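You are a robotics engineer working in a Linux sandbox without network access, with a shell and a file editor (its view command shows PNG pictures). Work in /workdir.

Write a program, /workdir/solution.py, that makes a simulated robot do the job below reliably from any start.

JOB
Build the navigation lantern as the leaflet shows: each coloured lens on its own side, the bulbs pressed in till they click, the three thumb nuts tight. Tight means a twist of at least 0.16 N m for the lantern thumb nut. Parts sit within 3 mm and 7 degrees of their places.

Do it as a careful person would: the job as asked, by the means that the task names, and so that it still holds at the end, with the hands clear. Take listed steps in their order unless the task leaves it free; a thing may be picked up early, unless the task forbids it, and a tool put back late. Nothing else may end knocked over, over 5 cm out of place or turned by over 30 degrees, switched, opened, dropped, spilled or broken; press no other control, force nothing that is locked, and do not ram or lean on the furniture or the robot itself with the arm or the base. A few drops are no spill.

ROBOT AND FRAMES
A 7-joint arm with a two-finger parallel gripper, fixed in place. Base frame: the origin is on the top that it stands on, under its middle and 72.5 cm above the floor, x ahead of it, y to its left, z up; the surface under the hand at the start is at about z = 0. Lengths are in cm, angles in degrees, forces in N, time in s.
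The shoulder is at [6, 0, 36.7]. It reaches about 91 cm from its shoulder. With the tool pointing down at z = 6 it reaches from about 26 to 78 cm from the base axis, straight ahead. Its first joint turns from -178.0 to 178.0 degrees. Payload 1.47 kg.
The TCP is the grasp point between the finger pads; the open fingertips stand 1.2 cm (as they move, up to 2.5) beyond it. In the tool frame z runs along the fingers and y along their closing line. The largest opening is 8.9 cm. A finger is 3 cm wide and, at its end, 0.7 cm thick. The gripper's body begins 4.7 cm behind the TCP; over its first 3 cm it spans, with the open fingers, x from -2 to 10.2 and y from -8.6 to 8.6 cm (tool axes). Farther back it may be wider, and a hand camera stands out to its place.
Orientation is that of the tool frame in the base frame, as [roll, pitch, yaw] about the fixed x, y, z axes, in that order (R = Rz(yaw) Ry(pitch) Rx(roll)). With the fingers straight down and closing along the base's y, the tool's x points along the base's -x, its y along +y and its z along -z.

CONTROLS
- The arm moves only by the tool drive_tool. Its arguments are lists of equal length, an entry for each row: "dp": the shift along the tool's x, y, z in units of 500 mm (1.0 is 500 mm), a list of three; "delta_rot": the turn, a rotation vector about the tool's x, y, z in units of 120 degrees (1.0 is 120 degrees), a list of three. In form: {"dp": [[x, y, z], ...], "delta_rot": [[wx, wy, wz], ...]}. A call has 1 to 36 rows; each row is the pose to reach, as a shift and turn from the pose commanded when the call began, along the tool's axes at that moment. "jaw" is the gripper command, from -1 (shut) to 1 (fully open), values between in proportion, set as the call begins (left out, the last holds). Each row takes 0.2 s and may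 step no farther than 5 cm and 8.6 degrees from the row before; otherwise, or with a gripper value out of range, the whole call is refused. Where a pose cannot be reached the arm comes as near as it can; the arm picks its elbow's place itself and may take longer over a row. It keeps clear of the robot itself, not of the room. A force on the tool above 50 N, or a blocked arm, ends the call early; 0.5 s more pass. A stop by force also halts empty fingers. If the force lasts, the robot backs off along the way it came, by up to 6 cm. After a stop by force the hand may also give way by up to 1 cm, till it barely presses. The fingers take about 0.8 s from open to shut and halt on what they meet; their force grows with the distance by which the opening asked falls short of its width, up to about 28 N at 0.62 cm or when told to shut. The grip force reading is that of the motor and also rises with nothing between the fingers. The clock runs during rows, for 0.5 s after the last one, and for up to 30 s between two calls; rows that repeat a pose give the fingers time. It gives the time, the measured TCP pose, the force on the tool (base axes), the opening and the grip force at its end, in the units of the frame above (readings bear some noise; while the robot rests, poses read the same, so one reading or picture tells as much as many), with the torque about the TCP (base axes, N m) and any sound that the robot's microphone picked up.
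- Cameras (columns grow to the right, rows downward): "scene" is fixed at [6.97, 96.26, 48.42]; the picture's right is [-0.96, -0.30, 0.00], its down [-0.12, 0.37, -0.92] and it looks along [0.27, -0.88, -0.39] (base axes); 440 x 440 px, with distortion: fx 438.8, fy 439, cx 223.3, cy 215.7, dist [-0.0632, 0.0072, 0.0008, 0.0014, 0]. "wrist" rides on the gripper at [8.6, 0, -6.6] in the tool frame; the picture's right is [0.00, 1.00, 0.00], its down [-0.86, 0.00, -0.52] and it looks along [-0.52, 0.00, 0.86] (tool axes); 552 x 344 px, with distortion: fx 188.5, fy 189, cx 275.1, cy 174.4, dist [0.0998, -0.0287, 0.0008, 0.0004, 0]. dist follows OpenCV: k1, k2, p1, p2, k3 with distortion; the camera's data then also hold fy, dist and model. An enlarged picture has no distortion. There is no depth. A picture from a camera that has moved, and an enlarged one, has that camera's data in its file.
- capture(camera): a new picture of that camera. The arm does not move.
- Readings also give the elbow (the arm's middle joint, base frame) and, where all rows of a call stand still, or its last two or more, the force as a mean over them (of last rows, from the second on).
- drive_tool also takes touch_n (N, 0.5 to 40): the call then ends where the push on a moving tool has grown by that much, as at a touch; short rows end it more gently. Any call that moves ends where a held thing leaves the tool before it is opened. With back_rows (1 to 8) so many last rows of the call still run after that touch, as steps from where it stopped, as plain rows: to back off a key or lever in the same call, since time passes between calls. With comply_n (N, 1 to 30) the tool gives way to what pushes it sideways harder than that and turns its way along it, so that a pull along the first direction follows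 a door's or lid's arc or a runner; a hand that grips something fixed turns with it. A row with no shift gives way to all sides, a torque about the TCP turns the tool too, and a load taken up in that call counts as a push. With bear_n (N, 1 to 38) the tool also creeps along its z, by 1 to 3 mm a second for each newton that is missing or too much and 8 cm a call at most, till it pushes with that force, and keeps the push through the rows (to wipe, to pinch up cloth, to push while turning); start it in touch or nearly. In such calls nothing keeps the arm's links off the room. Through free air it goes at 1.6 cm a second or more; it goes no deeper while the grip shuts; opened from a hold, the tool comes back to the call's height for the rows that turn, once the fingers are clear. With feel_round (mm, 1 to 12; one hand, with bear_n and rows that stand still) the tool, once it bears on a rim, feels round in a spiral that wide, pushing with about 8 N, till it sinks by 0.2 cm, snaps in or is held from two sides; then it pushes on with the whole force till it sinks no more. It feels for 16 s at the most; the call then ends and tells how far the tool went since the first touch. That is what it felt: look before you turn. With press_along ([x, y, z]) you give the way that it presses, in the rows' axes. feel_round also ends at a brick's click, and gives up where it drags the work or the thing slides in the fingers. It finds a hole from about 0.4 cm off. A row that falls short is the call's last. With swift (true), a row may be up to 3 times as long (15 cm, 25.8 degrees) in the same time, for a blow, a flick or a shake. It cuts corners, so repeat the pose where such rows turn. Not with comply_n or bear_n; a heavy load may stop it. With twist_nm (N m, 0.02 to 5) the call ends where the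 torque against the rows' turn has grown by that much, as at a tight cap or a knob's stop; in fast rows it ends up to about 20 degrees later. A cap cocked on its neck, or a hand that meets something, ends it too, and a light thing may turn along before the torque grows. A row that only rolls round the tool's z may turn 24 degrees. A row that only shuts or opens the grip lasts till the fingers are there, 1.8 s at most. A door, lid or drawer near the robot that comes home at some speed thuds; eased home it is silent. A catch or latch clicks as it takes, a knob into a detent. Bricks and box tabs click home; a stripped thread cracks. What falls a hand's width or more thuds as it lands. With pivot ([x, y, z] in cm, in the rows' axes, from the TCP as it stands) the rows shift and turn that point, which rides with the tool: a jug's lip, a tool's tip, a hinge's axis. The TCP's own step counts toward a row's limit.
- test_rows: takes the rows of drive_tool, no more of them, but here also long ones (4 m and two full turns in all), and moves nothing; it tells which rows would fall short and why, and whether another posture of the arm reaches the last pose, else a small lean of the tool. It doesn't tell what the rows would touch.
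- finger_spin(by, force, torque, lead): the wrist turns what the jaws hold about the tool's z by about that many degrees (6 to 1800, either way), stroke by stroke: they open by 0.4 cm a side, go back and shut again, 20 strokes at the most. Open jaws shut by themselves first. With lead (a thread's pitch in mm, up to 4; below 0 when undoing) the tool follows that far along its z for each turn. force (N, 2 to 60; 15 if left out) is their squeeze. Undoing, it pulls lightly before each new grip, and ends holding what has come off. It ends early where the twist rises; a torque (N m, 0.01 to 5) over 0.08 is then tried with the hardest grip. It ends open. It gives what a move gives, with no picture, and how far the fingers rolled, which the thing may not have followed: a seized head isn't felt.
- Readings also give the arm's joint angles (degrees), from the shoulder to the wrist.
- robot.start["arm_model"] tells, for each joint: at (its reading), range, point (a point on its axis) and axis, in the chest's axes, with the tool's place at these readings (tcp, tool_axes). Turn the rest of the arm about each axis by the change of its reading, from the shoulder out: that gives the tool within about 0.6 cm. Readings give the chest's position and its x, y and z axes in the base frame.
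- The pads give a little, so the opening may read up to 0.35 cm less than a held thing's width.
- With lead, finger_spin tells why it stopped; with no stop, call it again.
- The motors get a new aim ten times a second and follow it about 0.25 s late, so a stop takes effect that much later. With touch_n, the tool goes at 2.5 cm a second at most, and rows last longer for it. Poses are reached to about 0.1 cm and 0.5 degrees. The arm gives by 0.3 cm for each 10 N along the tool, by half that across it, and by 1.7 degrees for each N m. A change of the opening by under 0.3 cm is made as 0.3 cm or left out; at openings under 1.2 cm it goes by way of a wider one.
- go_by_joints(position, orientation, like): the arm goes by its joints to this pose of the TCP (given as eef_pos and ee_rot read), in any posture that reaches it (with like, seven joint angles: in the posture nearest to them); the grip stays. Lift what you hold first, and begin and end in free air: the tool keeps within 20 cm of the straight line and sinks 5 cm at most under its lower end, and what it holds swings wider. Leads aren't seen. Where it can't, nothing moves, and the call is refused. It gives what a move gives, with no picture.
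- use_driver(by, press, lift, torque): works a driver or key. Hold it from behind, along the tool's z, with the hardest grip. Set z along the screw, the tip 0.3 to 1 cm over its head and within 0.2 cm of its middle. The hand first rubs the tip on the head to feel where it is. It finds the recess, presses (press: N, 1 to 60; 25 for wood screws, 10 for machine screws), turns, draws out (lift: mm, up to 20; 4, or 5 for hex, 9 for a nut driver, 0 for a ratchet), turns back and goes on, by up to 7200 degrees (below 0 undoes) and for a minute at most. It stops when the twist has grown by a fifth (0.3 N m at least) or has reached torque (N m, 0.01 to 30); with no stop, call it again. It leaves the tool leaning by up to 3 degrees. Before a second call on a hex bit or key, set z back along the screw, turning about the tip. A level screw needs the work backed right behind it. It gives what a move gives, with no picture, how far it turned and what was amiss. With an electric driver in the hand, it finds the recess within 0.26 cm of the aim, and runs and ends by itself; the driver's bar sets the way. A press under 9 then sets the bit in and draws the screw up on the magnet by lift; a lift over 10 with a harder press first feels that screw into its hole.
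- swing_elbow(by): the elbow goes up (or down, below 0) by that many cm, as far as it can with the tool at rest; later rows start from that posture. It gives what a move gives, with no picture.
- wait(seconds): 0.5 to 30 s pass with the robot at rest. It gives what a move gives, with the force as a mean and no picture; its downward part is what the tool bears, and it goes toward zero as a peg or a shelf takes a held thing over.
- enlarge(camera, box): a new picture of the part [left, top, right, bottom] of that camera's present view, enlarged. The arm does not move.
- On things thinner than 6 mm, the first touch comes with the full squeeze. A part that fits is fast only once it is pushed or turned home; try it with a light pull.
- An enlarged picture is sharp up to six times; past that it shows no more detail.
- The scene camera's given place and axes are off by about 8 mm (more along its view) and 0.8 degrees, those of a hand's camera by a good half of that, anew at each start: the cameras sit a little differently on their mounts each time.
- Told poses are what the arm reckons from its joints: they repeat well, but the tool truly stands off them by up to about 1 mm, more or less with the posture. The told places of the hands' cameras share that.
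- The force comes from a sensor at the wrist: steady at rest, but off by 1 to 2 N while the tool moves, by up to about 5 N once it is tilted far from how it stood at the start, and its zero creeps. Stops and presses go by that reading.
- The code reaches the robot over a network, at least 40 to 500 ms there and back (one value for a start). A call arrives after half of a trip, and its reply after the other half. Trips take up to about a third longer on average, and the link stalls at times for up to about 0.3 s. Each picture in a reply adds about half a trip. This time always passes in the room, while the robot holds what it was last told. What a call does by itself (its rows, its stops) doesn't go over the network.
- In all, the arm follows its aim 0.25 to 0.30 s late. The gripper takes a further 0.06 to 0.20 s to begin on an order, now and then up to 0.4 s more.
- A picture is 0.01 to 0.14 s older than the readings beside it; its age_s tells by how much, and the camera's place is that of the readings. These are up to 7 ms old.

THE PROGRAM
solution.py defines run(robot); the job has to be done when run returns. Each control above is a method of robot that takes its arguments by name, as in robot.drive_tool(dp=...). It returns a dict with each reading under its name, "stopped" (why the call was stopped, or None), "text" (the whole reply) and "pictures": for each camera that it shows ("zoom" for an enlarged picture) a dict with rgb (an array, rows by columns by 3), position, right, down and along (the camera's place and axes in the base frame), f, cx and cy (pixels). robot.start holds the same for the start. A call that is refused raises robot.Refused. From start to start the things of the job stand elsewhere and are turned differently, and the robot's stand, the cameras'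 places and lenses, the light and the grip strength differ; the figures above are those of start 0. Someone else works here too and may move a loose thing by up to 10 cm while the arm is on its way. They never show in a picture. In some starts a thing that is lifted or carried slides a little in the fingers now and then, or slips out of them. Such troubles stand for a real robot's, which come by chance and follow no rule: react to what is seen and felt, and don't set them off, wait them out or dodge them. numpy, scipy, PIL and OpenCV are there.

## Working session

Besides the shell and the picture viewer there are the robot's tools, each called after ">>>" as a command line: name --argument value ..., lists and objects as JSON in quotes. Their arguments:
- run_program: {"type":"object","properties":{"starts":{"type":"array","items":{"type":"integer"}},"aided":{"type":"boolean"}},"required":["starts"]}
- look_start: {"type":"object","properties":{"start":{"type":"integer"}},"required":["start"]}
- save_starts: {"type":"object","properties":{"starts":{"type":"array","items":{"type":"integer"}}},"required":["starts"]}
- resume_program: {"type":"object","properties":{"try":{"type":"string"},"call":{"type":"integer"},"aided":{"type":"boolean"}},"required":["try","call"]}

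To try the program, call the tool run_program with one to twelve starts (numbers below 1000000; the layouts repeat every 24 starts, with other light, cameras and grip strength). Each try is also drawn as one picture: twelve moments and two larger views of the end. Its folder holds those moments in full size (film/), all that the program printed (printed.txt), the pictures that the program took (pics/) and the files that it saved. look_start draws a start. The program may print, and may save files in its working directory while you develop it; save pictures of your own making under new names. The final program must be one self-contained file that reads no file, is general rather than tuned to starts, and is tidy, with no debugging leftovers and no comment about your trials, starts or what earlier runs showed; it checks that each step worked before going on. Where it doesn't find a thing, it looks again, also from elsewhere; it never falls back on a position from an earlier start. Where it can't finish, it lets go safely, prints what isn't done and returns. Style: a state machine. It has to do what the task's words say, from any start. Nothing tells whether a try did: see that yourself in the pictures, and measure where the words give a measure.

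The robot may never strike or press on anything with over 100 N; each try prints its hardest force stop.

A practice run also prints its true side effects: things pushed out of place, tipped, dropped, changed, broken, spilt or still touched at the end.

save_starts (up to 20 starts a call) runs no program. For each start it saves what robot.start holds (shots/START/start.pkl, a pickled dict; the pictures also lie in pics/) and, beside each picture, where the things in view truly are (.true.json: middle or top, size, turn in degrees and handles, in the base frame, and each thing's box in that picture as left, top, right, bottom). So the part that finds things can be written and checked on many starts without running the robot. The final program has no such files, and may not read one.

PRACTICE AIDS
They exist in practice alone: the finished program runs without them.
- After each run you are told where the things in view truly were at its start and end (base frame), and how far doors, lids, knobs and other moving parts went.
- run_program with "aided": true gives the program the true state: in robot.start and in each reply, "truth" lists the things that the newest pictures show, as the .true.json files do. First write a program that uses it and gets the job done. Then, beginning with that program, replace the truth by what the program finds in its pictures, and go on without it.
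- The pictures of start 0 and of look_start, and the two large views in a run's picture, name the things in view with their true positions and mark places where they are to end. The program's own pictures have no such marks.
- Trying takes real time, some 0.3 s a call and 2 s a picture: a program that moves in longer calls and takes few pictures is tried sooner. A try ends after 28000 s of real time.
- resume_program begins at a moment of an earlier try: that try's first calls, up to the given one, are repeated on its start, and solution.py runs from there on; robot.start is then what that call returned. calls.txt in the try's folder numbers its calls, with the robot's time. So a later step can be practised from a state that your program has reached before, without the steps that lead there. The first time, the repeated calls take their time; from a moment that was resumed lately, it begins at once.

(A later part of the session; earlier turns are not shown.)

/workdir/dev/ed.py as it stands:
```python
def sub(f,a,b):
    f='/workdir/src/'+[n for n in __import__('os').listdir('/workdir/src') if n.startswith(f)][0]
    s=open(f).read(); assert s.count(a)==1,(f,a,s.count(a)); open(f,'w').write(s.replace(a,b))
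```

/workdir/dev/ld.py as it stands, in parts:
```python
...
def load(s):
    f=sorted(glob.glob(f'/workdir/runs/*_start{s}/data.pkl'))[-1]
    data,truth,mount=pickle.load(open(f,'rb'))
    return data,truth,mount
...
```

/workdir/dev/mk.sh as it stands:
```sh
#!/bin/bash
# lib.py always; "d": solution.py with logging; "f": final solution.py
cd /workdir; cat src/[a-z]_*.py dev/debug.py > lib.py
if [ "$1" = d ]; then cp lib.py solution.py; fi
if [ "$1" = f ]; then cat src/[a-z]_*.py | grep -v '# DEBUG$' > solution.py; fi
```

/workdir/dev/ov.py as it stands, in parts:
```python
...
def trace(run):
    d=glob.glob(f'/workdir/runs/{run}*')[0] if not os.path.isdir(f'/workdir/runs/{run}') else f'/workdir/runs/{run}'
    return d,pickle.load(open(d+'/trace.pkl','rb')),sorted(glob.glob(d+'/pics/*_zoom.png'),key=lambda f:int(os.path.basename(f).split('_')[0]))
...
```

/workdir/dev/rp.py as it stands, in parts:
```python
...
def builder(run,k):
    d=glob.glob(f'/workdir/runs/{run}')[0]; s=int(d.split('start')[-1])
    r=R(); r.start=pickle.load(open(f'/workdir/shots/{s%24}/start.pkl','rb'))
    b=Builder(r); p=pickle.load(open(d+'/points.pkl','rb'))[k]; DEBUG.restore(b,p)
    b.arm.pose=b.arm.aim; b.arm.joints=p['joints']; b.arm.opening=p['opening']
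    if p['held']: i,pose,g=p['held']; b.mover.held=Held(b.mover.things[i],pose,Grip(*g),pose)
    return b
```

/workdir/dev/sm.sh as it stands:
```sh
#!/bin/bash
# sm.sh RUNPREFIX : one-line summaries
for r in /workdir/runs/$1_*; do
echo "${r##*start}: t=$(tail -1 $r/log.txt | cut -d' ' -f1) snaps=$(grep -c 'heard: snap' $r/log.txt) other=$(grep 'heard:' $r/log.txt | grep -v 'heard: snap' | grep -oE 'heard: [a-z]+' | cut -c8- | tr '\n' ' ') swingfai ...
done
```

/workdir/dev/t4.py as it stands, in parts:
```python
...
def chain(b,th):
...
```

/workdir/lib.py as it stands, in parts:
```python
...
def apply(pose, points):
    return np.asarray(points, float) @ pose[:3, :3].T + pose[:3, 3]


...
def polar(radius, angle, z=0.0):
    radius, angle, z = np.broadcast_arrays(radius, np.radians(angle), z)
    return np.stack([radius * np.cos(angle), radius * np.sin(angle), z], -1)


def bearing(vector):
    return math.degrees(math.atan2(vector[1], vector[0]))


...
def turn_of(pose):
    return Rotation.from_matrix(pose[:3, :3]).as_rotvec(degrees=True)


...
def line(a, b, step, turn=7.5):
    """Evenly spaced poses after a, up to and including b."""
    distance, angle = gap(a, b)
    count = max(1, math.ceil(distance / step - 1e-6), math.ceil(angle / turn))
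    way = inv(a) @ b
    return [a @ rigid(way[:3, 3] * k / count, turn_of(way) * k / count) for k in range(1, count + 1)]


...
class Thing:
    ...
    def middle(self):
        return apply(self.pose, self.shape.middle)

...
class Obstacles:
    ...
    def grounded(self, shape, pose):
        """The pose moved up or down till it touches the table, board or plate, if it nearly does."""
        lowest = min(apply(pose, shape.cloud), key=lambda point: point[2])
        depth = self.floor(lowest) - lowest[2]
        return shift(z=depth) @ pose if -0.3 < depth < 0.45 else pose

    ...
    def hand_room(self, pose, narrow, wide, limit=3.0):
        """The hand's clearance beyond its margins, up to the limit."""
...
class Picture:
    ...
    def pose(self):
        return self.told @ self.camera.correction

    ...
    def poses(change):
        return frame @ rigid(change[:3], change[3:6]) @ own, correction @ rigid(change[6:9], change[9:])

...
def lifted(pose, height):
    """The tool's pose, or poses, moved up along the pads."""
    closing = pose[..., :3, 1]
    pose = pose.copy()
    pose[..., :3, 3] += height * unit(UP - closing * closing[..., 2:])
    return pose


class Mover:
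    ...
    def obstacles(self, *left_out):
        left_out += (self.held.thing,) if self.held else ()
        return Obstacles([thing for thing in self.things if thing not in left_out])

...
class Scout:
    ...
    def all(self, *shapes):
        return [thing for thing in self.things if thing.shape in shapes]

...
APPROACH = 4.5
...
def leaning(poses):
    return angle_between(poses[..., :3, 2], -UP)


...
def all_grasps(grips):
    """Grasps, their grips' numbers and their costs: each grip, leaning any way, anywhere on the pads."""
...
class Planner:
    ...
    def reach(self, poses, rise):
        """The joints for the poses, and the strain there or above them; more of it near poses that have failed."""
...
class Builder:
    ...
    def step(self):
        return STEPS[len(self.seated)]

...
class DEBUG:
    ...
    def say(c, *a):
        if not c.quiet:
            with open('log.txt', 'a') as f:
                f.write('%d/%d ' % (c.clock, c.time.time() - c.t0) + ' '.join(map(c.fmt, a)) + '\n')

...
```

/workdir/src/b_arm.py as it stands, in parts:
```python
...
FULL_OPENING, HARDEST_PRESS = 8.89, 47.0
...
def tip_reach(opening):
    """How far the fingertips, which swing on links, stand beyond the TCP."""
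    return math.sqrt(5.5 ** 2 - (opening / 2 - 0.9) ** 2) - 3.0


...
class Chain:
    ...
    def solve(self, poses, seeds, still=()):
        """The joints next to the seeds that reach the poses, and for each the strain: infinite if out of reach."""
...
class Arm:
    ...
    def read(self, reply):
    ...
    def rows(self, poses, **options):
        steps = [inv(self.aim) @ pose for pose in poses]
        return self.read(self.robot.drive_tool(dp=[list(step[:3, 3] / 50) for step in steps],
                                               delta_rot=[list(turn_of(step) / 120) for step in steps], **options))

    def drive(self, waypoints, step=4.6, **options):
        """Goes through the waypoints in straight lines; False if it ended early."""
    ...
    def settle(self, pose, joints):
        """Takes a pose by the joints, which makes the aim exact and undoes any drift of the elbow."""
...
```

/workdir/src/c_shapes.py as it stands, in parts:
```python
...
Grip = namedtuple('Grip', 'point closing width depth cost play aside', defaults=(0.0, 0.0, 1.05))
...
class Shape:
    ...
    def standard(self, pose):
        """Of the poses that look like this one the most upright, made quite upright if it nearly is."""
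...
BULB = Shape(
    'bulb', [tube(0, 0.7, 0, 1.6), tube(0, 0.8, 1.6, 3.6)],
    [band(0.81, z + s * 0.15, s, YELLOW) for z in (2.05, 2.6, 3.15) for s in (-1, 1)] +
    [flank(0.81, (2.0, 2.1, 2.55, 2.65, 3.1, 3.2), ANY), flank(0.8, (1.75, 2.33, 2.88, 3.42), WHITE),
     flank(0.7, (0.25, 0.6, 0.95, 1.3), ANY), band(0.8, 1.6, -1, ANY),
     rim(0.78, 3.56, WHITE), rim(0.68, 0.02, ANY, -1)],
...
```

```bash
cd /workdir; dev/sm.sh 042 230; grep -n "== .* 10$" runs/042_start107/log.txt | head -1; awk '/== CHOOSE 10/{f=1} f' runs/042_start107/log.txt | grep -v "swing\|examine\|checkpoint\|RECOVER" | cut -c1-150 | head -70
```

```text
106: t=1751/3755 snaps=4 other= swingfail=2 unw=0 | 
107: t=2671/3891 snaps=3 other= swingfail=4 unw=0 | 2x no way to grasp the bulb; bulb is not in the fingers; no sight of a bulb;2x bulb has gone from its place; no sight of a bulb; bulb has gone from its place; no sight of a bulb;2x bulb has gone from its place; no sight of a bulb;
108: t=1713/3649 snaps=4 other= swingfail=0 unw=0 |  fingers did not get down to the bu;
109: t=1647/3644 snaps=4 other= swingfail=1 unw=0 | 
110: t=2397/4242 snaps=4 other= swingfail=0 unw=0 |  middle deck did not come up; bulb is not in the fingers; bulb has gone from its place; top cannot be made out in the fing;
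111: t=1854/3886 snaps=4 other= swingfail=0 unw=0 |  nut is not where it was; nut has gone from its place;
112: t=1537/3450 snaps=4 other= swingfail=2 unw=0 |  nut is not where it was; nut has gone from its place;
113: t=1794/3702 snaps=4 other=thud  swingfail=2 unw=0 |  arm was stopped on its way;
114: t=1695/3778 snaps=4 other= swingfail=6 unw=1 |  arm could not follow its way;
115: t=1540/3496 snaps=4 other= swingfail=2 unw=0 | 
116: t=2064/4270 snaps=4 other= swingfail=2 unw=2 | 8x fingers did not get down to the gr; green lens did not come up; nut has gone from its place;
117: t=1595/3698 snaps=4 other= swingfail=0 unw=0 |  nut has gone from its place;
480:788/1388 == CHOOSE 10
788/1388 == CHOOSE 10
804/1410 #169 inspect bulb (56.12 -67.21 0.77|h164.0 t87.1) 0.88 [0.88 0.88]
804/1426 SETBACK no way to grasp the bulb
816/1434 == CHOOSE 10
824/1443 #170 inspect bulb (56.12 -67.23 0.77|h36.8 t87.4) 0.87 [0.87 0.87]
824/1452 SETBACK no way to grasp the bulb
835/1460 == CHOOSE 10
849/1481 #176 inspect bulb (25.41 -61.71 4.12|h-158.0 t164.3) 0.13 [0 0.13]
856/1487 #177 inspect bulb (25.21 -67.53 5.46|h-173.2 t165.9) 0.12 [0 0.12]
862/1494 #178 inspect bulb (26.59 -55.38 0.95|h-130.3 t21.3) 0.08 [0 0.08]
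867/1501 #179 inspect bulb (25.78 -50.84 4.17|h-122.4 t146.2) 0.15 [0 0.15]
882/1521 #182 inspect bulb (26.59 -49.22 0.60|h71.5 t15.9) 0.10 [0 0.1]
887/1528 #183 inspect bulb (26.82 -53.64 4.00|h68.0 t140.5) 0.15 [0 0.15]
908/1554 #186 inspect bulb (56.10 -67.22 0.75|h107.3 t87.6) 0.84 [0.84 0.84]
908/1566 == PICK 10
925/1582 #187 last look bulb (56.12 -67.26 0.70|h91.4 t87.6) 0.88 [0.02 -0.04 0]
930/1587    > [55 -65 3.1] F [0.4 -0.6 0.3] op 0.52 stopped: stopped in row 1: the held thing left the tool; the stopped in row 1: the held thing left
930/1587 closed 0.52 3.88 lean 53.51
930/1587 SETBACK the bulb is not in the fingers
932/1589 == CHOOSE 10
954/1619 #195 inspect bulb (26.48 -67.01 1.43|h-9.3 t9.7) 0.16 [0 0.16]
961/1627 #196 inspect bulb (27.85 -61.21 3.88|h28.9 t145.9) 0.21 [0.21 0]
966/1634 #197 inspect bulb (26.24 -55.62 0.12|h20.5 t14.5) 0.15 [0 0.15]
986/1659 #201 inspect bulb (25.93 -55.87 1.12|h4.2 t37.1) 0.14 [0 0.14]
992/1666 #202 inspect bulb (28.19 -60.73 4.15|h30.2 t137.2) 0.22 [0 0.22]
999/1675 #203 inspect bulb (26.95 -49.10 0.84|h6.7 t21.6) 0.08 [0 0.08]
1026/1715 #213 inspect bulb (26.12 -67.63 1.19|h31.8 t55.3) 0.14 [0 0.14]
1033/1724 #214 inspect bulb (27.20 -62.12 2.78|h-53.7 t134.1) 0.24 [0.24 0.04]
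1039/1731 #215 inspect bulb (26.26 -55.76 1.89|h17.5 t63.3) 0.16 [0 0.16]
1053/1750 #219 inspect bulb (26.31 -61.90 4.45|h-88.8 t164.9) 0.22 [0.22 0.17]
1060/1758 #220 inspect bulb (25.97 -54.38 3.67|h112.9 t148.9) 0.24 [0.24 0.16]
1066/1765 #221 inspect bulb (26.30 -67.52 1.06|h-145.8 t12.7) 0.10 [0 0.1]
1080/1789 #226 inspect bulb (26.71 -49.44 1.85|h120.7 t24.4) 0.16 [0 0.16]
1087/1799 #227 inspect bulb (26.16 -54.49 3.97|h117.6 t162.8) 0.14 [0 0.14]
1092/1805 #228 inspect bulb (25.54 -65.58 3.83|h97.7 t140.6) 0.11 [0 0.11]
1109/1830 #235 inspect bulb (25.62 -61.83 1.00|h29.0 t69.4) 0.13 [0 0.13]
1115/1837 #236 inspect bulb (26.77 -50.36 2.73|h-46.9 t133.2) 0.23 [0.23 0.16]
1121/1844 #237 inspect bulb (26.19 -55.72 1.18|h40.7 t58.3) 0.14 [0 0.14]
1140/1871 #241 inspect bulb (25.41 -53.81 3.60|h101.9 t130.8) 0.19 [0 0.19]
1147/1879 #242 inspect bulb (25.91 -47.46 3.43|h128.6 t134.3) 0.11 [0 0.11]
1152/1886 SETBACK no sight of a bulb
1155/1888 == CHOOSE 10
1170/1912 #249 inspect bulb (25.65 -67.70 1.16|h12.3 t38.9) 0.13 [0 0.13]
1177/1919 #250 inspect bulb (26.41 -55.58 1.38|h19.3 t29.4) 0.19 [0 0.19]
1193/1944 #257 inspect bulb (26.50 -67.59 0.67|h-6.2 t19.1) 0.11 [0 0.11]
1199/1952 #258 inspect bulb (26.65 -61.54 1.08|h2.7 t13.2) 0.13 [0 0.13]
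1206/1960 #259 inspect bulb (26.29 -55.40 -0.61|h1.1 t11.4) 0.00 [0 0]
1211/1967 #260 inspect bulb (26.86 -49.87 3.75|h-33.3 t166.9) 0.29 [0 0.29]
1228/1990 #264 inspect bulb (25.86 -61.92 0.81|h25.6 t43.2) 0.11 [0 0.11]
1228/1990 SETBACK the bulb has gone from its place
1232/1993 == CHOOSE 10
1250/2023 #276 inspect bulb (26.44 -61.22 2.95|h178.5 t168.8) 0.00 [0 0]
1259/2032 #277 inspect bulb (26.09 -67.22 1.80|h3.3 t12.3) 0.16 [0 0.16]
1266/2041 #278 inspect bulb (26.83 -56.26 2.57|h-97.5 t143.8) 0.00 [0 0]
1273/2049 #279 inspect bulb (26.48 -50.34 2.86|h-108.8 t142.5) 0.00 [0 0]
1293/2079 #291 inspect bulb (25.95 -55.54 1.57|h-135.4 t11.0) 0.11 [0 0.11]
1299/2086 #292 inspect bulb (25.30 -61.61 4.18|h-156.9 t158.3) 0.14 [0 0.14]
1305/2093 #293 inspect bulb (26.40 -67.32 1.07|h177.4 t15.0) 0.09 [0 0.09]
1322/2120 #297 inspect bulb (26.55 -49.47 1.18|h53.2 t18.9) 0.12 [0 0.12]
1329/2128 #298 inspect bulb (26.60 -53.83 4.41|h64.4 t149.1) 0.11 [0 0.11]
1349/2154 #301 inspect bulb (26.26 -67.08 1.49|h-2.9 t28.7) 0.14 [0 0.14]
1362/2171 #304 inspect bulb (26.13 -68.22 1.21|h57.6 t60.6) 0.17 [0 0.17]
1379/2192 #309 inspect bulb (26.26 -51.10 4.89|h-121.6 t150.6) 0.16 [0 0.16]
1384/2198 #310 inspect bulb (26.06 -57.26 4.54|h-107.3 t148.4) 0.11 [0 0.11]
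1390/2205 #311 inspect bulb (26.36 -67.61 1.17|h-117.3 t7.1) 0.08 [0 0.08]
1397/2212 #312 inspect bulb (26.15 -63.01 4.38|h-110.0 t146.5) 0.16 [0 0.16]
1409/2230 #315 inspect bulb (26.46 -55.33 1.40|h-149.1 t22.4) 0.14 [0 0.14]
1415/2238 #316 inspect bulb (25.97 -50.32 3.67|h-104.4 t164.6) 0.17 [0 0.17]
1427/2258 #319 inspect bulb (27.40 -50.09 3.87|h-9.7 t156.5) 0.16 [0 0.16]
1427/2258 SETBACK the bulb has gone from its place
```

View /workdir/runs/042_start107/film.png

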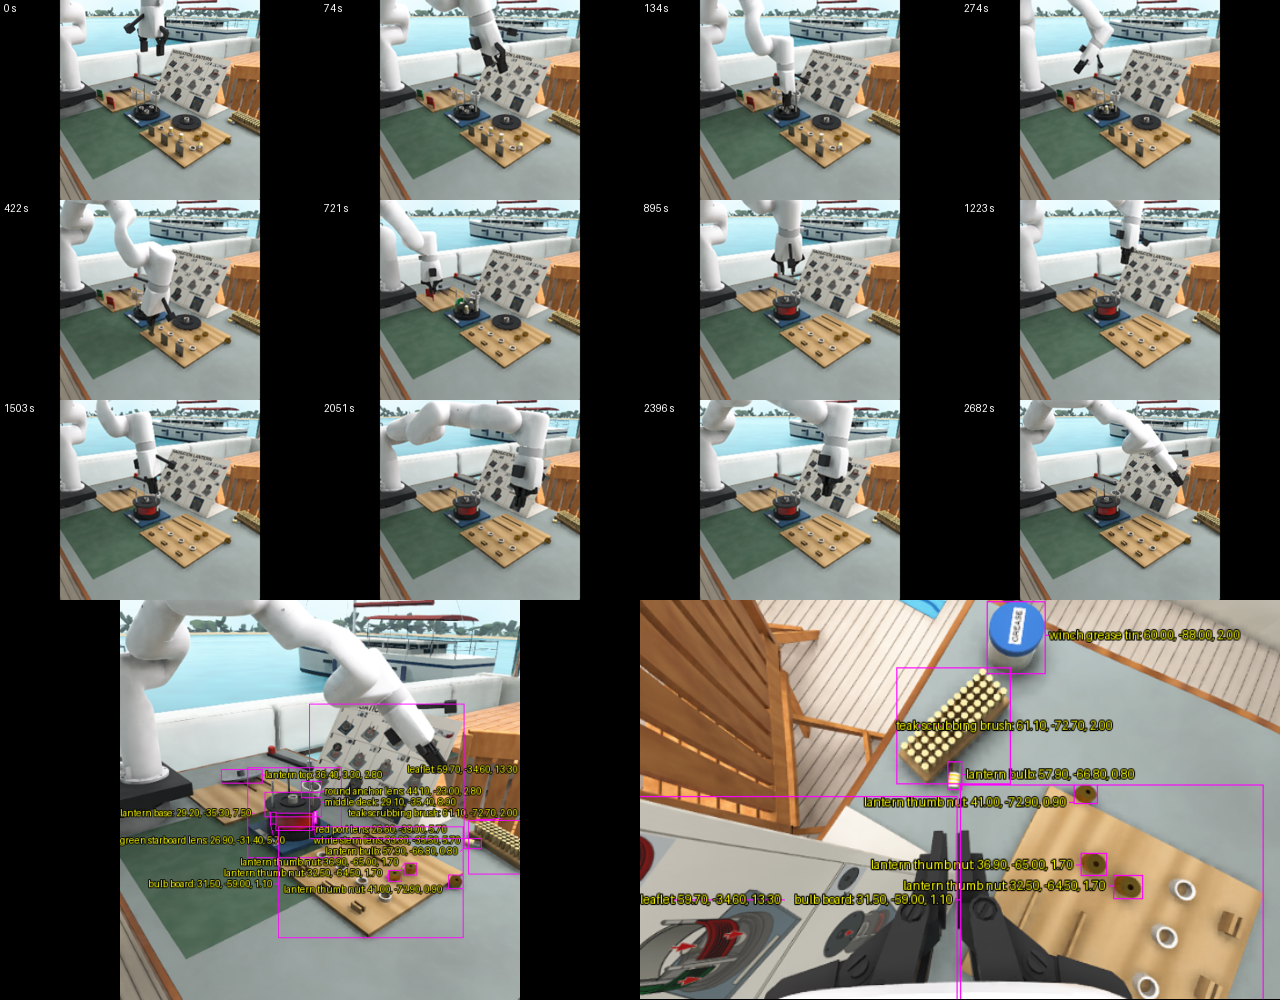

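```bash
cd /workdir && for r in runs/*_start{11,35,59,83,107}; do [ -f $r/log.txt ] && { echo $r; grep -E "bulb \(5[4-9]\.[0-9]+ -6" $r/log.txt | cut -c1-110 | awk '{k=$3} k!=p||1{print}' | head -8; grep -A3 -E "last look bulb \(5[4-9]\.[0-9]+ -6" $r/log.txt | grep closed; }; done; grep -E "brush" runs/042_start107/log.txt | cut -c1-120; python dev/ov.py 042_start107 169 187; cat dev/rp.py
```

```text
runs/026_start11
657/1130 #157 examine bulb (56.01 -67.16 1.04|h100.2 t86.4) 0.85
671/1142 #158 inspect bulb (56.15 -67.20 0.79|h154.1 t86.7) 0.88
693/1170 #159 inspect bulb (56.14 -67.19 0.80|h22.1 t87.5) 0.85
716/1200 #160 inspect bulb (56.19 -67.20 0.70|h95.6 t87.0) 0.86
738/1234 #161 inspect bulb (56.19 -67.19 0.76|h28.0 t87.5) 0.85
760/1263 #162 inspect bulb (56.18 -67.20 0.78|h159.9 t86.8) 0.88
784/1298 #163 inspect bulb (56.13 -67.21 0.81|h15.5 t87.9) 0.84
805/1327 #164 inspect bulb (56.18 -67.17 0.73|h42.6 t87.0) 0.87
runs/027_start11
runs/032_start59
694/1294 #137 examine bulb (55.99 -67.16 0.95|h110.4 t86.4) 0.85
707/1303 #138 inspect bulb (56.15 -67.32 0.67|h165.4 t86.8) 0.86 [0.86 0.85]
725/1330 #139 last look bulb (56.18 -67.30 0.68|h91.9 t86.8) 0.85 [0.03 0.01 0]
729/1335 closed 3.75 3.88 lean 61.48
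runs/036_start83
952/2017 #266 examine bulb (55.87 -67.06 1.04|h111.6 t86.1) 0.84
961/2026 #267 inspect bulb (55.97 -67.18 0.75|h76.0 t86.6) 0.86 [0.86 0.86]
976/2044 #268 last look bulb (55.96 -67.22 0.68|h90.8 t86.6) 0.88 [-0.01 -0.04 0]
981/2050 closed 3.81 3.88 lean 50.53
runs/042_start107
791/1401 #168 examine bulb (55.92 -67.15 1.01|h109.0 t86.4) 0.76
804/1410 #169 inspect bulb (56.12 -67.21 0.77|h164.0 t87.1) 0.88 [0.88 0.88]
824/1443 #170 inspect bulb (56.12 -67.23 0.77|h36.8 t87.4) 0.87 [0.87 0.87]
898/1544 #185 examine bulb (56.08 -67.19 0.80|h141.0 t86.5) 0.91
908/1554 #186 inspect bulb (56.10 -67.22 0.75|h107.3 t87.6) 0.84 [0.84 0.84]
925/1582 #187 last look bulb (56.12 -67.26 0.70|h91.4 t87.6) 0.88 [0.02 -0.04 0]
2336/3512 #520 examine bulb (58.56 -68.48 0.78|h127.9 t83.5) 0.87
2346/3519 #521 inspect bulb (58.58 -68.53 0.79|h-161.8 t89.0) 0.80 [0.8 0.76]
930/1587 closed 0.52 3.88 lean 53.51
41/61 #5 scenery brush (59.40 -71.28 -0.02|h82.0 t0.0) 0.61
from off import *
import pickle
class R:
    class Refused(Exception): pass
def builder(run,k):
    d=glob.glob(f'/workdir/runs/{run}')[0]; s=int(d.split('start')[-1])
    r=R(); r.start=pickle.load(open(f'/workdir/shots/{s%24}/start.pkl','rb'))
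    b=Builder(r); p=pickle.load(open(d+'/points.pkl','rb'))[k]; DEBUG.restore(b,p)
    b.arm.pose=b.arm.aim; b.arm.joints=p['joints']; b.arm.opening=p['opening']
    if p['held']: i,pose,g=p['held']; b.mover.held=Held(b.mover.things[i],pose,Grip(*g),pose)
    return b
```

View /workdir/pics/v.png

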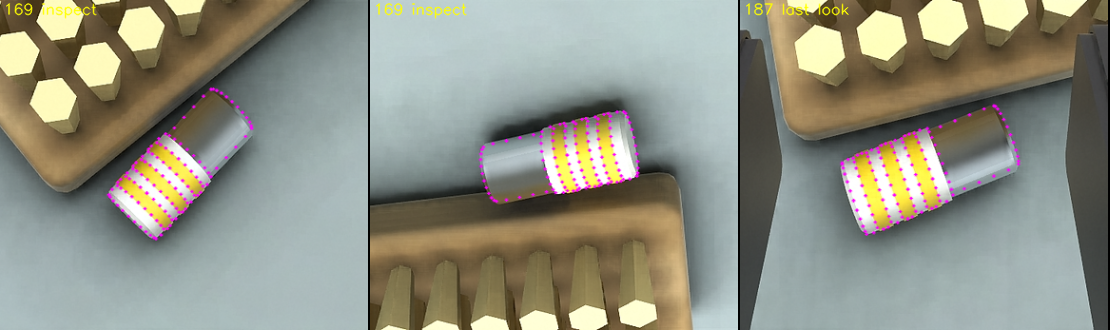

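```bash
cd /workdir && grep -n "checkpoint\|== " runs/042_start107/log.txt | awk -F'[:/]' '$2>780 && $2<935' | head -20; cat dev/rs.py; cat > dev/t36.py <<'E'
import sys; sys.path.insert(0,'/workdir/dev')
from rp import *
from ov import trace
t=trace('042_start107')[1]
pts=pickle.load(open('/workdir/runs/042_start107/points.pkl','rb')); k=[i for i,p in enumerate(pts) if p['clock']>800][0]
b=builder('042_start107',k); P=b.planner
th=Thing(BULB,BULB.standard(t[186][2])); b.mover.things[:]=[x for x in b.mover.things if not(x.shape is BULB and x.middle[0]>50)]
th.pose=b.mover.obstacles().grounded(BULB,th.pose); b.mover.things.append(th)
print(th.middle,bearing(th.pose[:3,2]), b.mover.chain.low,b.mover.chain.high)
obs=b.mover.obstacles(); ax=bearing(th.pose[:3,2])
for mis in range(-50,51,5):
    c=polar(1,ax+mis); along=(th.cloud-th.middle)@c; w=np.ptp(along)
    g=Grip(BULB.middle,inv(th.pose)[:3,:3]@c,w,0.55)
    G,_,C=all_grasps([g]); picks=th.pose@G; m=leaning(picks)<72; picks=picks[m]; G=G[m]; C=C[m]
    J,S=P.reach(picks,APPROACH); ok=np.isfinite(S)
    if not ok.any(): print(mis,'none'); continue
    rooms=np.array([min(obs.hand_room(lifted(p,h),w+.75,w+.85,1) for h in (0,.7,1.5,3)) for p in picks[ok]])
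    i=np.argsort(-rooms)[:3]
    print(mis,'w %.2f'%w,ok.sum(),[ (round(rooms[j],2),int(leaning(picks[ok][j])),np.round(apply(inv(picks[ok][j]),th.middle)[[0,2]]-[0,tip_reach(w)],2).tolist(),int(J[ok][j][3])) for j in i])
E
python dev/t36.py
```

```text
475:781/1379 == CHECK 9
480:788/1388 == CHOOSE 10
481:788/1388 checkpoint 13
492:804/1426 checkpoint 14
493:804/1426 == RECOVER 10
494:816/1434 == CHOOSE 10
495:816/1434 checkpoint 15
500:824/1452 checkpoint 16
501:824/1452 == RECOVER 10
502:835/1460 == CHOOSE 10
503:835/1460 checkpoint 17
538:908/1566 == PICK 10
544:930/1587 checkpoint 18
545:930/1587 == RECOVER 10
546:932/1589 == CHOOSE 10
547:932/1589 checkpoint 19
"""rs.py RUN checkpoint: builds a solution.py that resumes there, prints the call number"""
import sys,glob,pickle,re,os
d=glob.glob(f'/workdir/runs/{sys.argv[1]}')[0]; p=pickle.load(open(d+'/points.pkl','rb'))[int(sys.argv[2])]
os.system('/workdir/dev/mk.sh d')
open('/workdir/solution.py','a').write(f'\nDEBUG.RESUME={pickle.dumps(p)!r}\n')
print(p['why'],p['clock'],len(p['seated']))
for l in open(d+'/calls.txt'):
    m=re.findall(r'[\d.]+',l)
    if len(m)>1 and abs(float(m[1])-p['clock'])<1.5: print(l.strip()[:100])
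open('/workdir/solution.py','a').write('''
def run(robot):
    if 'wrist' not in (robot.start.get('pictures') or {}): robot.start['pictures'] = robot.capture(camera='wrist')['pictures']
    Builder(robot).run()
''')
[ 56.046 -65.418   0.796] 91.58422666666158 [-169.  -62. -169.   12. -169.  -89. -171.] [169.  103.  169.  180.5 169.  172.  171. ]
-50 w 3.45 83 [(np.float64(-0.57), 26, [1.05, -0.19], 35), (np.float64(-0.58), 26, [0.53, -0.19], 24), (np.float64(-0.62), 36, [0.52, -0.19], 51)]
-45 w 3.59 80 [(np.float64(-0.47), 36, [0.0, -0.19], 47), (np.float64(-0.47), 36, [-0.0, -0.19], 47), (np.float64(-0.54), 46, [-0.53, -0.19], 47)]
-40 w 3.70 122 [(np.float64(-0.44), 36, [0.0, -0.39], 43), (np.float64(-0.44), 36, [0.0, -0.19], 45), (np.float64(-0.44), 36, [0.0, -0.19], 45)]
-35 w 3.79 120 [(np.float64(-0.42), 45, [-1.05, -0.19], 44), (np.float64(-0.42), 35, [0.0, -0.19], 41), (np.float64(-0.42), 35, [0.0, -0.19], 41)]
-30 w 3.85 116 [(np.float64(-0.41), 35, [-0.0, -0.19], 35), (np.float64(-0.41), 35, [0.0, -0.19], 35), (np.float64(-0.41), 35, [0.0, -0.39], 33)]
-25 w 3.88 100 [(np.float64(-0.35), 54, [-0.53, -0.19], 43), (np.float64(-0.35), 54, [-0.53, -0.39], 42), (np.float64(-0.41), 64, [-1.05, -0.38], 44)]
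-20 w 3.88 88 [(np.float64(-0.22), 63, [-1.05, -0.19], 41), (np.float64(-0.31), 53, [-0.52, -0.19], 39), (np.float64(-0.31), 53, [-0.52, -0.38], 37)]
-15 w 3.86 76 [(np.float64(-0.13), 60, [-1.05, -0.19], 32), (np.float64(-0.21), 60, [-0.52, -0.19], 32), (np.float64(-0.26), 50, [-0.52, -0.19], 27)]
-10 none
-5 none
0 none
5 none
10 none
15 none
20 none
25 none
30 none
35 none
40 none
45 none
50 none
```

```bash
cd /workdir && awk '/== CHOOSE 6/{f=1} /== CHOOSE 7/{f=0} f' runs/042_start116/log.txt | grep -v "swing\|examine\|checkpoint\|RECOVER\|CHOOSE\|== PICK" | cut -c1-175 | head -64
```

```text
533/987 #107 inspect green starboard lens (10.92 1.60 0.90|h-0.4 t0.9) 0.79 [0.79 0.79]
546/1008 #108 last look green starboard lens (10.94 1.64 0.86|h-0.3 t0.0) 0.91 [-0.01 0.06 -0.04]
548/1009    > [15.8 1.53 8.3] F [0.4 -0.3 0] op 8.87 out of reach, approached as far as the arm can: row 1 (row 1: the arm would meet the robot's body; short by 0.3 cm and 0.0
548/1009 SETBACK the fingers did not get down to the green starboard lens
557/1022 #109 inspect green starboard lens (10.91 1.55 0.88|h0.2 t0.9) 0.86 [0.86 0.86]
569/1041 #110 last look green starboard lens (10.92 1.60 0.88|h0.1 t0.1) 0.91 [-0.03 0.03 -0.02]
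571/1042    > [15.8 1.6 8.29] F [0.3 0.3 -0.1] op 8.87 out of reach, approached as far as the arm can: row 1 (row 1: the arm would meet the robot's body; short by 0.4 cm and 0
571/1042 SETBACK the fingers did not get down to the green starboard lens
580/1055 #111 inspect green starboard lens (10.91 1.55 0.91|h0.2 t0.9) 0.85 [0.85 0.85]
592/1075 #112 last look green starboard lens (10.93 1.60 0.88|h0.1 t0.1) 0.91 [-0.01 0.05 -0.02]
594/1076    > [15.8 1.54 8.31] F [0.3 0 -0.2] op 8.87 out of reach, approached as far as the arm can: row 1 (row 1: the arm would meet the robot's body; short by 0.4 cm and 0.
594/1076 SETBACK the fingers did not get down to the green starboard lens
596/1078    > [15.8 1.55 8.44] F [0 -0.2 0.3] op 8.87 out of reach, approached as far as the arm can: row 1 (row 1: the arm would meet the robot's body; short by 1.3 cm and 0.
597/1080    > [15.8 1.56 8.61] F [0.1 0 -0.4] op 8.87 out of reach, approached as far as the arm can: row 1 (row 1: the arm would meet the robot's body; short by 1.9 cm and 0.
598/1081    > [15.8 1.56 8.6] F [0.4 -0.1 -0.4] op 8.87 out of reach, approached as far as the arm can: row 1 (row 1: the arm would meet the robot's body; short by 4.0 cm and 
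599/1082    > [15.8 1.56 8.6] F [0.1 -0.1 -0.3] op 8.87 out of reach, approached as far as the arm can: row 1 (row 1: the arm would meet the robot's body; short by 4.6 cm and 
605/1087 unwound [9 -34 0 139 0 45 0]
610/1096 #113 inspect green starboard lens (10.92 1.53 0.90|h0.2 t0.9) 0.85 [0.85 0.85]
622/1114 #114 last look green starboard lens (10.95 1.60 0.87|h0.1 t0.2) 0.90 [-0.01 0.06 -0.03]
624/1115    > [15.9 1.58 7.24] F [0.1 0 -0.7] op 8.87 out of reach, approached as far as the arm can: row 2 (row 2: the arm would meet the robot's body; short by 3.1 cm and 0.
624/1115 SETBACK the fingers did not get down to the green starboard lens
631/1121 travel [65 -60 -59 168 -42 83 36] [13 -36 0 171 -1 65 -2]
635/1128 #115 inspect green starboard lens (10.91 1.53 0.90|h0.3 t0.9) 0.87 [0.87 0.87]
648/1147 #116 last look green starboard lens (10.93 1.59 0.87|h0.2 t0.1) 0.91 [-0.01 0.05 -0.03]
649/1148    > [15.9 1.58 8.28] F [0.6 -0.1 -0.5] op 8.87 out of reach, approached as far as the arm can: row 1 (row 1: the arm would meet the robot's body; short by 0.3 cm and
649/1148 SETBACK the fingers did not get down to the green starboard lens
658/1162 #117 inspect green starboard lens (10.94 1.54 0.91|h0.2 t1.0) 0.86 [0.86 0.86]
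671/1189 #118 last look green starboard lens (10.94 1.60 0.86|h0.1 t0.2) 0.90 [-0.04 0.05 -0.04]
673/1190    > [15.8 1.61 7.23] F [0.4 0 0] op 8.87 out of reach, approached as far as the arm can: row 2 (row 2: the arm would meet the robot's body; short by 3.1 cm and 0.0 d
673/1190 SETBACK the fingers did not get down to the green starboard lens
680/1197 travel [65 -59 -59 168 -41 82 35] [13 -36 0 171 -1 65 -2]
684/1204 #119 inspect green starboard lens (10.94 1.55 0.91|h0.2 t1.0) 0.85 [0.85 0.85]
697/1223 #120 last look green starboard lens (10.95 1.58 0.86|h0.1 t0.1) 0.91 [-0.03 0.03 -0.04]
698/1224    > [15.9 1.62 8.25] F [0.3 -0.5 0] op 8.87 out of reach, approached as far as the arm can: row 1 (row 1: the arm would meet the robot's body; short by 0.3 cm and 0.
698/1224 SETBACK the fingers did not get down to the green starboard lens
708/1238 #121 inspect green starboard lens (10.93 1.55 0.91|h0.2 t0.9) 0.86 [0.86 0.86]
720/1257 #122 last look green starboard lens (10.97 1.61 0.86|h0.1 t0.2) 0.89 [0.01 0.05 -0.04]
722/1258    > [15.8 1.63 7.1] F [0.6 -0.4 -0.2] op 8.87 out of reach, approached as far as the arm can: row 2 (row 2: the arm would meet the robot's body; short by 3.0 cm and 
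722/1258 SETBACK the fingers did not get down to the green starboard lens
728/1264 travel [64 -59 -59 168 -41 82 34] [13 -36 0 171 -1 65 -2]
733/1272 #123 inspect green starboard lens (10.92 1.56 0.89|h0.2 t0.9) 0.87 [0.87 0.87]
745/1290 #124 last look green starboard lens (10.94 1.59 0.86|h0.1 t0.1) 0.91 [-0.02 0.02 -0.04]
750/1296 closed 8.21 8.22 lean 30.02
751/1298    > [15.8 1.6 7.1] F [0.5 -0.4 -0.3] op 8.21 out of reach, approached as far as the arm can: row 3 (row 3: the arm would meet the robot's body; short by 1.4 cm and 0
751/1298 SETBACK the green starboard lens did not come up
753/1301    > [15.8 1.6 7.09] F [0.4 -0.5 -0.6] op 8.21 out of reach, approached as far as the arm can: row 1 (row 1: the arm would meet the robot's body; short by 1.5 cm and 
753/1301 == CARRY 6
753/1306 #125 in hand green starboard lens (10.98 1.73 3.94|h-0.4 t0.8) 0.86 0.86 0 [0.01 -0.1 0.03] [0.21 0.67 0.45]
756/1311    > [15.8 1.6 7.09] F [0.4 -0.4 -0.4] op 8.21 out of reach, approached as far as the arm can: row 1 (row 1: the arm would meet the robot's body; short by 2.0 cm and 
757/1312    > [15.8 1.6 7.09] F [0.4 -0.3 -0.6] op 8.21 out of reach, approached as far as the arm can: row 1 (row 1: the arm would meet the robot's body; short by 4.0 cm and 
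758/1314    > [15.8 1.59 7.09] F [0.5 -0.5 -0.6] op 8.21 out of reach, approached as far as the arm can: row 1 (row 1: the arm would meet the robot's body; short by 4.1 cm and
764/1323 unwound [9 -34 0 139 0 45 0]
767/1328 == PARK 6
767/1329 #126 in hand green starboard lens (31.83 -8.34 5.51|h-80.2 t0.1) 0.87 0.87 0 [-0.02 -0.08 0.07] [0.3 0.33 0.63]
771/1335    > [32.8 -13.5 4.04] F [0.5 -0.2 0.2] op 8.21 stopped: stopped in row 10: the force on the tool changed by stopped in row 10: the force on the tool changed by as mu
771/1335 lower to -0.30 with 3 at -0.04 [0.5 -0.2 0.2]
781/1351 #127 inspect green starboard lens (31.92 -8.52 0.85|h-80.0 t0.1) 0.73 [0.72 0.73]
791/1366 #128 last look green starboard lens (31.89 -8.49 0.89|h-80.3 t0.2) 0.72 [-0.03 0.03 -0.01]
795/1370 closed 0.65 0.64 lean 0.23
796/1373 == CARRY 6
796/1374 #129 in hand green starboard lens (31.84 -8.30 5.47|h-80.5 t0.8) 0.72 0.72 0 [0 -0.12 0] [0.41 -0.21 -0.03]
802/1383 == SEAT 6
802/1385 #130 in hand green starboard lens (25.52 -28.15 16.52|h119.3 t0.4) 0.68 0.68 0 [0.03 -0.12 0.01] [0.35 0.26 -0.07]
802/1387 #131 sight sockets (25.50 -28.23 -0.01|h175.6 t0.0) 0.41 [-0.02 0 0] [0 0 0.03]
```

```bash
cd /workdir && awk '/== CHOOSE 6/{f=1} /== CHOOSE 7/{f=0} f' runs/042_start116/log.txt | grep -B1 "last look green" | grep -v "last look\|^--" | cut -c1-100; for r in runs/03[3-7]_start{20,68,92}; do [ -f $r/log.txt ] && { echo $r; awk '/== CHOOSE 6/{f=1} /== CHOOSE 9/{f=0} f' $r/log.txt | grep "SETBACK\|closed" | cut -c1-90; }; done; python - <<'E'
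import sys; sys.path.insert(0,'/workdir/dev')
from ov import *
t=trace('042_start116')[1]
import pickle
pts=pickle.load(open('/workdir/runs/042_start116/points.pkl','rb'))
for p in pts:
    if p['why']=='setback' and 540<p['clock']<760: print(p['clock'],p['joints'].round(),p['aim'][:3,3],'z',p['aim'][:3,2],'x',p['aim'][:3,0])
E
```

```text
545/1006 swing True True 79 off 4 [62 -60 -78 172 -50 82 45]
568/1039 swing True True 78 off 4 [62 -60 -78 172 -50 82 45]
591/1073 swing True True 79 off 4 [62 -60 -78 172 -50 82 45]
621/1112 swing True True 63 off 2 [46 -57 -63 179 -48 73 39]
646/1145 swing True True 79 off 4 [62 -60 -78 172 -50 82 45]
670/1187 swing True True 63 off 2 [46 -57 -63 179 -48 73 39]
696/1221 swing True True 79 off 4 [62 -60 -78 172 -50 82 45]
719/1255 swing True True 63 off 2 [46 -57 -63 179 -48 73 39]
744/1289 swing True True 79 off 4 [62 -60 -78 172 -50 82 45]
781/1358 == PICK 6
runs/036_start92
649/1193 closed 8.21 8.22 lean 30.04
650/1197 SETBACK the green starboard lens did not come up
699/1273 closed 0.65 0.64 lean 0.48
750/1356 closed 0.65 0.64 lean 0.10
815/1464 closed 0.53 0.64 lean 19.89
858/1533 closed 0.65 0.64 lean 0.34
548.0 [ 76. -45. -99. 171. -60.  62.  45.] [15.941  1.55   8.272] z [-0.5    0.002 -0.866] x [ 0.866 -0.006 -0.5  ]
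571.1 [ 77. -45. -99. 171. -60.  62.  45.] [15.936  1.575  8.267] z [-0.501 -0.002 -0.865] x [ 0.865  0.004 -0.501]
594.0 [ 77. -45. -99. 171. -60.  62.  45.] [15.949  1.561  8.266] z [-0.501 -0.004 -0.865] x [ 0.865  0.    -0.501]
624.4 [ 65. -29. -90. 180. -62.  42.  41.] [15.907  1.613  7.235] z [-0.345 -0.001 -0.938] x [ 0.938  0.002 -0.345]
649.3 [ 77. -45. -99. 171. -59.  62.  45.] [15.923  1.605  8.265] z [-0.501 -0.004 -0.865] x [ 0.865  0.003 -0.501]
673.5 [ 66. -30. -92. 179. -63.  43.  42.] [15.894  1.611  7.227] z [-0.345 -0.001 -0.938] x [ 0.938  0.001 -0.345]
698.9 [ 77. -45. -99. 171. -60.  62.  45.] [15.986  1.574  8.208] z [-0.502 -0.001 -0.865] x [ 0.865  0.001 -0.502]
722.3 [ 67. -30. -92. 179. -63.  42.  43.] [15.934  1.621  7.108] z [-0.346 -0.001 -0.938] x [ 0.938  0.001 -0.346]
751.5 [  82.  -44. -105.  170.  -62.   59.   46.] [15.884  1.605  7.089] z [-0.5   -0.002 -0.866] x [ 0.866  0.001 -0.5  ]
```

```bash
cd /workdir/dev && cp -r ../src ../src_042 && cat > e61.py <<'E'
from ed import sub
sub('b_','''    def rows(self, poses, **options):
        steps = [inv(self.aim) @ pose for pose in poses]
        return self.read(self.robot.drive_tool(dp=[list(step[:3, 3] / 50) for step in steps],
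                                               delta_rot=[list(turn_of(step) / 120) for step in steps], **options))
''','''    def rows(self, poses):
        steps = [inv(self.aim) @ pose for pose in poses]
        return dict(dp=[list(step[:3, 3] / 50) for step in steps],
                    delta_rot=[list(turn_of(step) / 120) for step in steps])

    def is_cramped(self, poses):
        """Whether the robot, placing the elbow itself, would be in its own way to these poses."""
        DEBUG.say('test', self.robot.test_rows(**self.rows(poses))['text'][:400]) if self.joints[3] > 165 else 0  # DEBUG
        return "the robot's body" in self.robot.test_rows(**self.rows(poses))['text']
''')
sub('b_','reply = self.rows(part, **options)','reply = self.read(self.robot.drive_tool(**self.rows(part), **options))')
sub('b_','''        self.rows([self.aim], jaw=float(np.clip(2 * opening / FULL_OPENING - 1, -1, 1)))''','''        jaw = float(np.clip(2 * opening / FULL_OPENING - 1, -1, 1))
        self.read(self.robot.drive_tool(**self.rows([self.aim]), jaw=jaw))''')
sub('g_','''    def perch(self''','''    def go_straight(self, waypoints, **options):
        """Goes a short way by rows; where the arm is cramped, in little hops by the joints, which keep the elbow."""
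        hops = line(self.arm.aim, waypoints[-1], 1.0)
        if not self.arm.is_cramped(hops):
            return self.arm.drive(waypoints, **options)
        DEBUG.say('hopping', self.arm.joints.round())  # DEBUG
        return all(self.arm.settle(pose, self.chain.solve(pose, self.arm.joints, still=[4])[0][0])
                   and norm(self.arm.force) < 10 for pose in hops)

    def perch(self''')
sub('k_','''        self.arm.drive([lifted(thing.pose @ grasp, APPROACH - 0.5), thing.pose @ grasp], touch_n=5)
''','''        self.mover.go_straight([lifted(thing.pose @ grasp, APPROACH - 0.5), thing.pose @ grasp], touch_n=5)
        DEBUG.say('down', self.arm.joints.round(), self.arm.force) if self.arm.joints[3] > 165 else 0  # DEBUG
''')
sub('k_','''if not self.arm.drive([lifted(self.arm.aim, APPROACH)], step=1.5):''','''if not self.mover.go_straight([lifted(self.arm.aim, APPROACH)], step=1.5):''')
E
python e61.py; cd ..; grep -n "checkpoint\|== " runs/042_start116/log.txt | awk -F'[:/]' '$2>505 && $2<548' | head; 
```

```text
263:508/941 == CARRY 5
266:513/950 == SEAT 5
275:526/974 == CHECK 5
277:526/975 == CHOOSE 6
278:526/975 checkpoint 9
282:533/995 == PICK 6
```

```bash
cd /workdir && python dev/rs.py 042_start116 9; echo "DEBUG.CAP=200" >> solution.py
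```

```text
choose 526.7 6
345 525.4 s drive_tool
346 526.7 s drive_tool
347 526.9 s enlarge
```

>>> resume_program --try "042_start116" --call 347

```text
start 116: the program ran to its end; ended at 703 s after 120 calls; force stops 0; side effects: none; picture: runs/043_start116/film.png
truly, at the start (base frame, cm): lantern base middle [25.4, -28.3, 7.5], turned -94.0 degrees; red port lens middle [15.5, -12.0, 3.2], turned -90.0 degrees; light screen middle [15.5, -45.5, 3.1], turned -90.0 degrees; white stern lens middle [32.8, -6.6, 3.2], turned -164.0 degrees; light screen middle [15.5, -53.5, 3.1], turned -90.0 degrees; green starboard lens middle [15.5, 1.5, 3.2], turned -90.0 degrees; light screen middle [15.5, -61.5, 3.1], turned -90.0 degrees; middle deck middle [31.0, -46.6, 2.6], turned 83.0 degrees; round anchor lens middle [21.6, -11.5, 3.2], turned -31.0 degrees; lantern top middle [31.6, 6.3, 2.9], turned 178.0 degrees; lantern bulb middle [21.5, -44.5, 2.7], turned -90.0 degrees; lantern bulb middle [45.7, -56.7, 0.8], turned 50.0 degrees; lantern bulb middle [33.0, -57.2, 1.7], turned -2.0 degrees; lantern bulb middle [23.9, -71.5, 0.8], turned 3.0 degrees; lantern thumb nut middle [35.8, -63.8, 1.7], turned -175.0 degrees; lantern thumb nut middle [31.2, -61.8, 1.7], turned -3.0 degrees
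truly, at the end (base frame, cm): lantern base middle [25.4, -28.3, 7.5], turned -94.0 degrees; red port lens middle [15.5, -12.0, 3.2], turned -90.0 degrees; light screen middle [22.7, -28.1, 5.6], turned -4.0 degrees; white stern lens middle [29.5, -28.7, 5.7], turned -95.0 degrees; light screen middle [26.3, -30.8, 5.6], turned 108.0 degrees; green starboard lens middle [23.1, -24.3, 5.7], turned 29.0 degrees; light screen middle [26.6, -25.9, 5.6], turned -117.0 degrees; middle deck middle [31.1, -46.6, 2.6], turned 83.0 degrees; round anchor lens middle [21.6, -11.5, 3.2], turned -31.0 degrees; lantern top middle [31.6, 6.3, 2.9], turned 178.0 degrees; lantern bulb middle [23.7, -30.5, 5.2], turned -37.0 degrees; lantern bulb middle [24.0, -25.8, 5.2], turned -80.0 degrees; lantern bulb middle [28.2, -28.5, 5.2], turned -122.0 degrees; lantern bulb middle [23.9, -71.5, 0.8], turned 3.0 degrees; lantern thumb nut middle [35.8, -63.8, 1.7], turned -175.0 degrees; lantern thumb nut middle [31.2, -61.8, 1.7], turned -3.0 degrees
Giving up: real time cap. Not done: white stern lens, red port lens, middle deck, bulb, round anchor lens, lantern top, thumb nut, thumb nut, thumb nut, tightening the nuts.
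```

```bash
cd /workdir; grep -v "swing\|checkpoint\|RECOVER" runs/043_start116/log.txt | cut -c1-330 | head -40
```

```text
529/525    > [26.3 -26.7 13.1] F [0.1 -0.5 0] op 1.27 3.55 times; it has an f, cx and cy of its own: 
529/0 == CHOOSE 6
536/9 #0 inspect green starboard lens (10.93 1.60 0.90|h-0.4 t0.9) 0.79 [0.79 0.79]
536/15 == PICK 6
550/24 #1 last look green starboard lens (10.93 1.63 0.87|h-0.3 t0.0) 0.91 [-0.04 0.04 -0.03]
550/24 test every row is in reach
552/25    > [15.9 1.59 8.29] F [0.3 0.1 -0.1] op 8.87 out of reach, approached as far as the arm can: row 1 (row 1: the arm would meet the robot's body; short by 0.4 cm and 0.0 degrees)
552/25 down [76 -45 -99 171 -60 62 45] [0.3 0.1 -0.1]
552/25 SETBACK the fingers did not get down to the green starboard lens
555/26 == CHOOSE 6
561/34 #2 inspect green starboard lens (10.94 1.56 0.92|h0.2 t1.0) 0.86 [0.86 0.86]
561/40 == PICK 6
574/47 #3 last look green starboard lens (10.95 1.63 0.86|h0.1 t0.1) 0.91 [-0.02 0.06 -0.04]
574/48 test every row is in reach
578/49 down [93 -47 -120 167 -72 56 52] [0.5 -0.2 -0.4]
579/51 closed 8.21 8.22 lean 30.04
579/52 test would fall short: row 4, 5 (row 4: the arm would meet the robot's body; short by 0.5 cm and 0.0 degrees; no clear posture reaches the last pose from here)
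579/52 hopping [93 -47 -120 167 -71 56 52]
582/56 refused [77 -57 -104 169 -68 71 51] it found no way there; nothing moved
582/56 SETBACK the green starboard lens did not come up
585/59    > [15.9 1.64 7.3] F [0.6 0 -0.6] op 8.21 out of reach, approached as far as the arm can: row 1 (row 1: the arm would meet the robot's body; short by 0.9 cm and 0.0 degrees)
585/59 == CARRY 6
585/60 #4 in hand green starboard lens (11.10 1.77 4.17|h-0.5 t0.8) 0.85 0.85 0 [-0.05 -0.1 -0.02] [0.15 0.89 0.33]
587/63    > [15.9 1.64 7.29] F [0.3 0.1 -0.5] op 8.21 out of reach, approached as far as the arm can: row 1 (row 1: the arm would meet the robot's body; short by 2.0 cm and 0.0 degrees)
589/65    > [15.9 1.64 7.29] F [0.2 -0.1 -0.6] op 8.21 out of reach, approached as far as the arm can: row 1 (row 1: the arm would meet the robot's body; short by 4.0 cm and 0.0 degrees)
590/66    > [15.9 1.64 7.29] F [0.4 0.1 -0.7] op 8.21 out of reach, approached as far as the arm can: row 1 (row 1: the arm would meet the robot's body; short by 4.1 cm and 0.0 degrees)
595/72 unwound [9 -34 0 139 0 45 0]
599/77 == PARK 6
599/79 #5 in hand green starboard lens (31.90 -8.35 5.43|h-80.3 t0.3) 0.91 0.91 0 [-0.08 -0.08 0.01] [0.18 0.6 0.53]
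603/83    > [32.6 -13.6 3.94] F [0.4 -0.3 -0.1] op 8.21 stopped: stopped in row 10: the force on the tool changed by stopped in row 10: the force on the tool changed by as much 
603/83 lower to -0.30 with 3 at -0.07 [0.4 -0.3 -0.1]
606/85 == CHOOSE 6
613/93 #6 inspect green starboard lens (31.80 -8.59 0.87|h-79.5 t0.1) 0.70 [0.7 0.7]
613/95 == PICK 6
622/102 #7 last look green starboard lens (31.77 -8.55 0.89|h-79.9 t0.3) 0.72 [-0.02 0.05 -0.01]
627/105 closed 0.65 0.64 lean 0.26
628/107 == CARRY 6
628/108 #8 in hand green starboard lens (31.74 -8.38 5.45|h-80.1 t1.0) 0.74 0.74 0 [-0.02 -0.12 0] [0.58 -0.3 0.11]
636/116 == SEAT 6
636/118 #9 in hand green starboard lens (25.50 -28.08 16.50|h119.3 t0.4) 0.70 0.70 0 [0.02 -0.12 0] [0.39 0.27 0.18]
```

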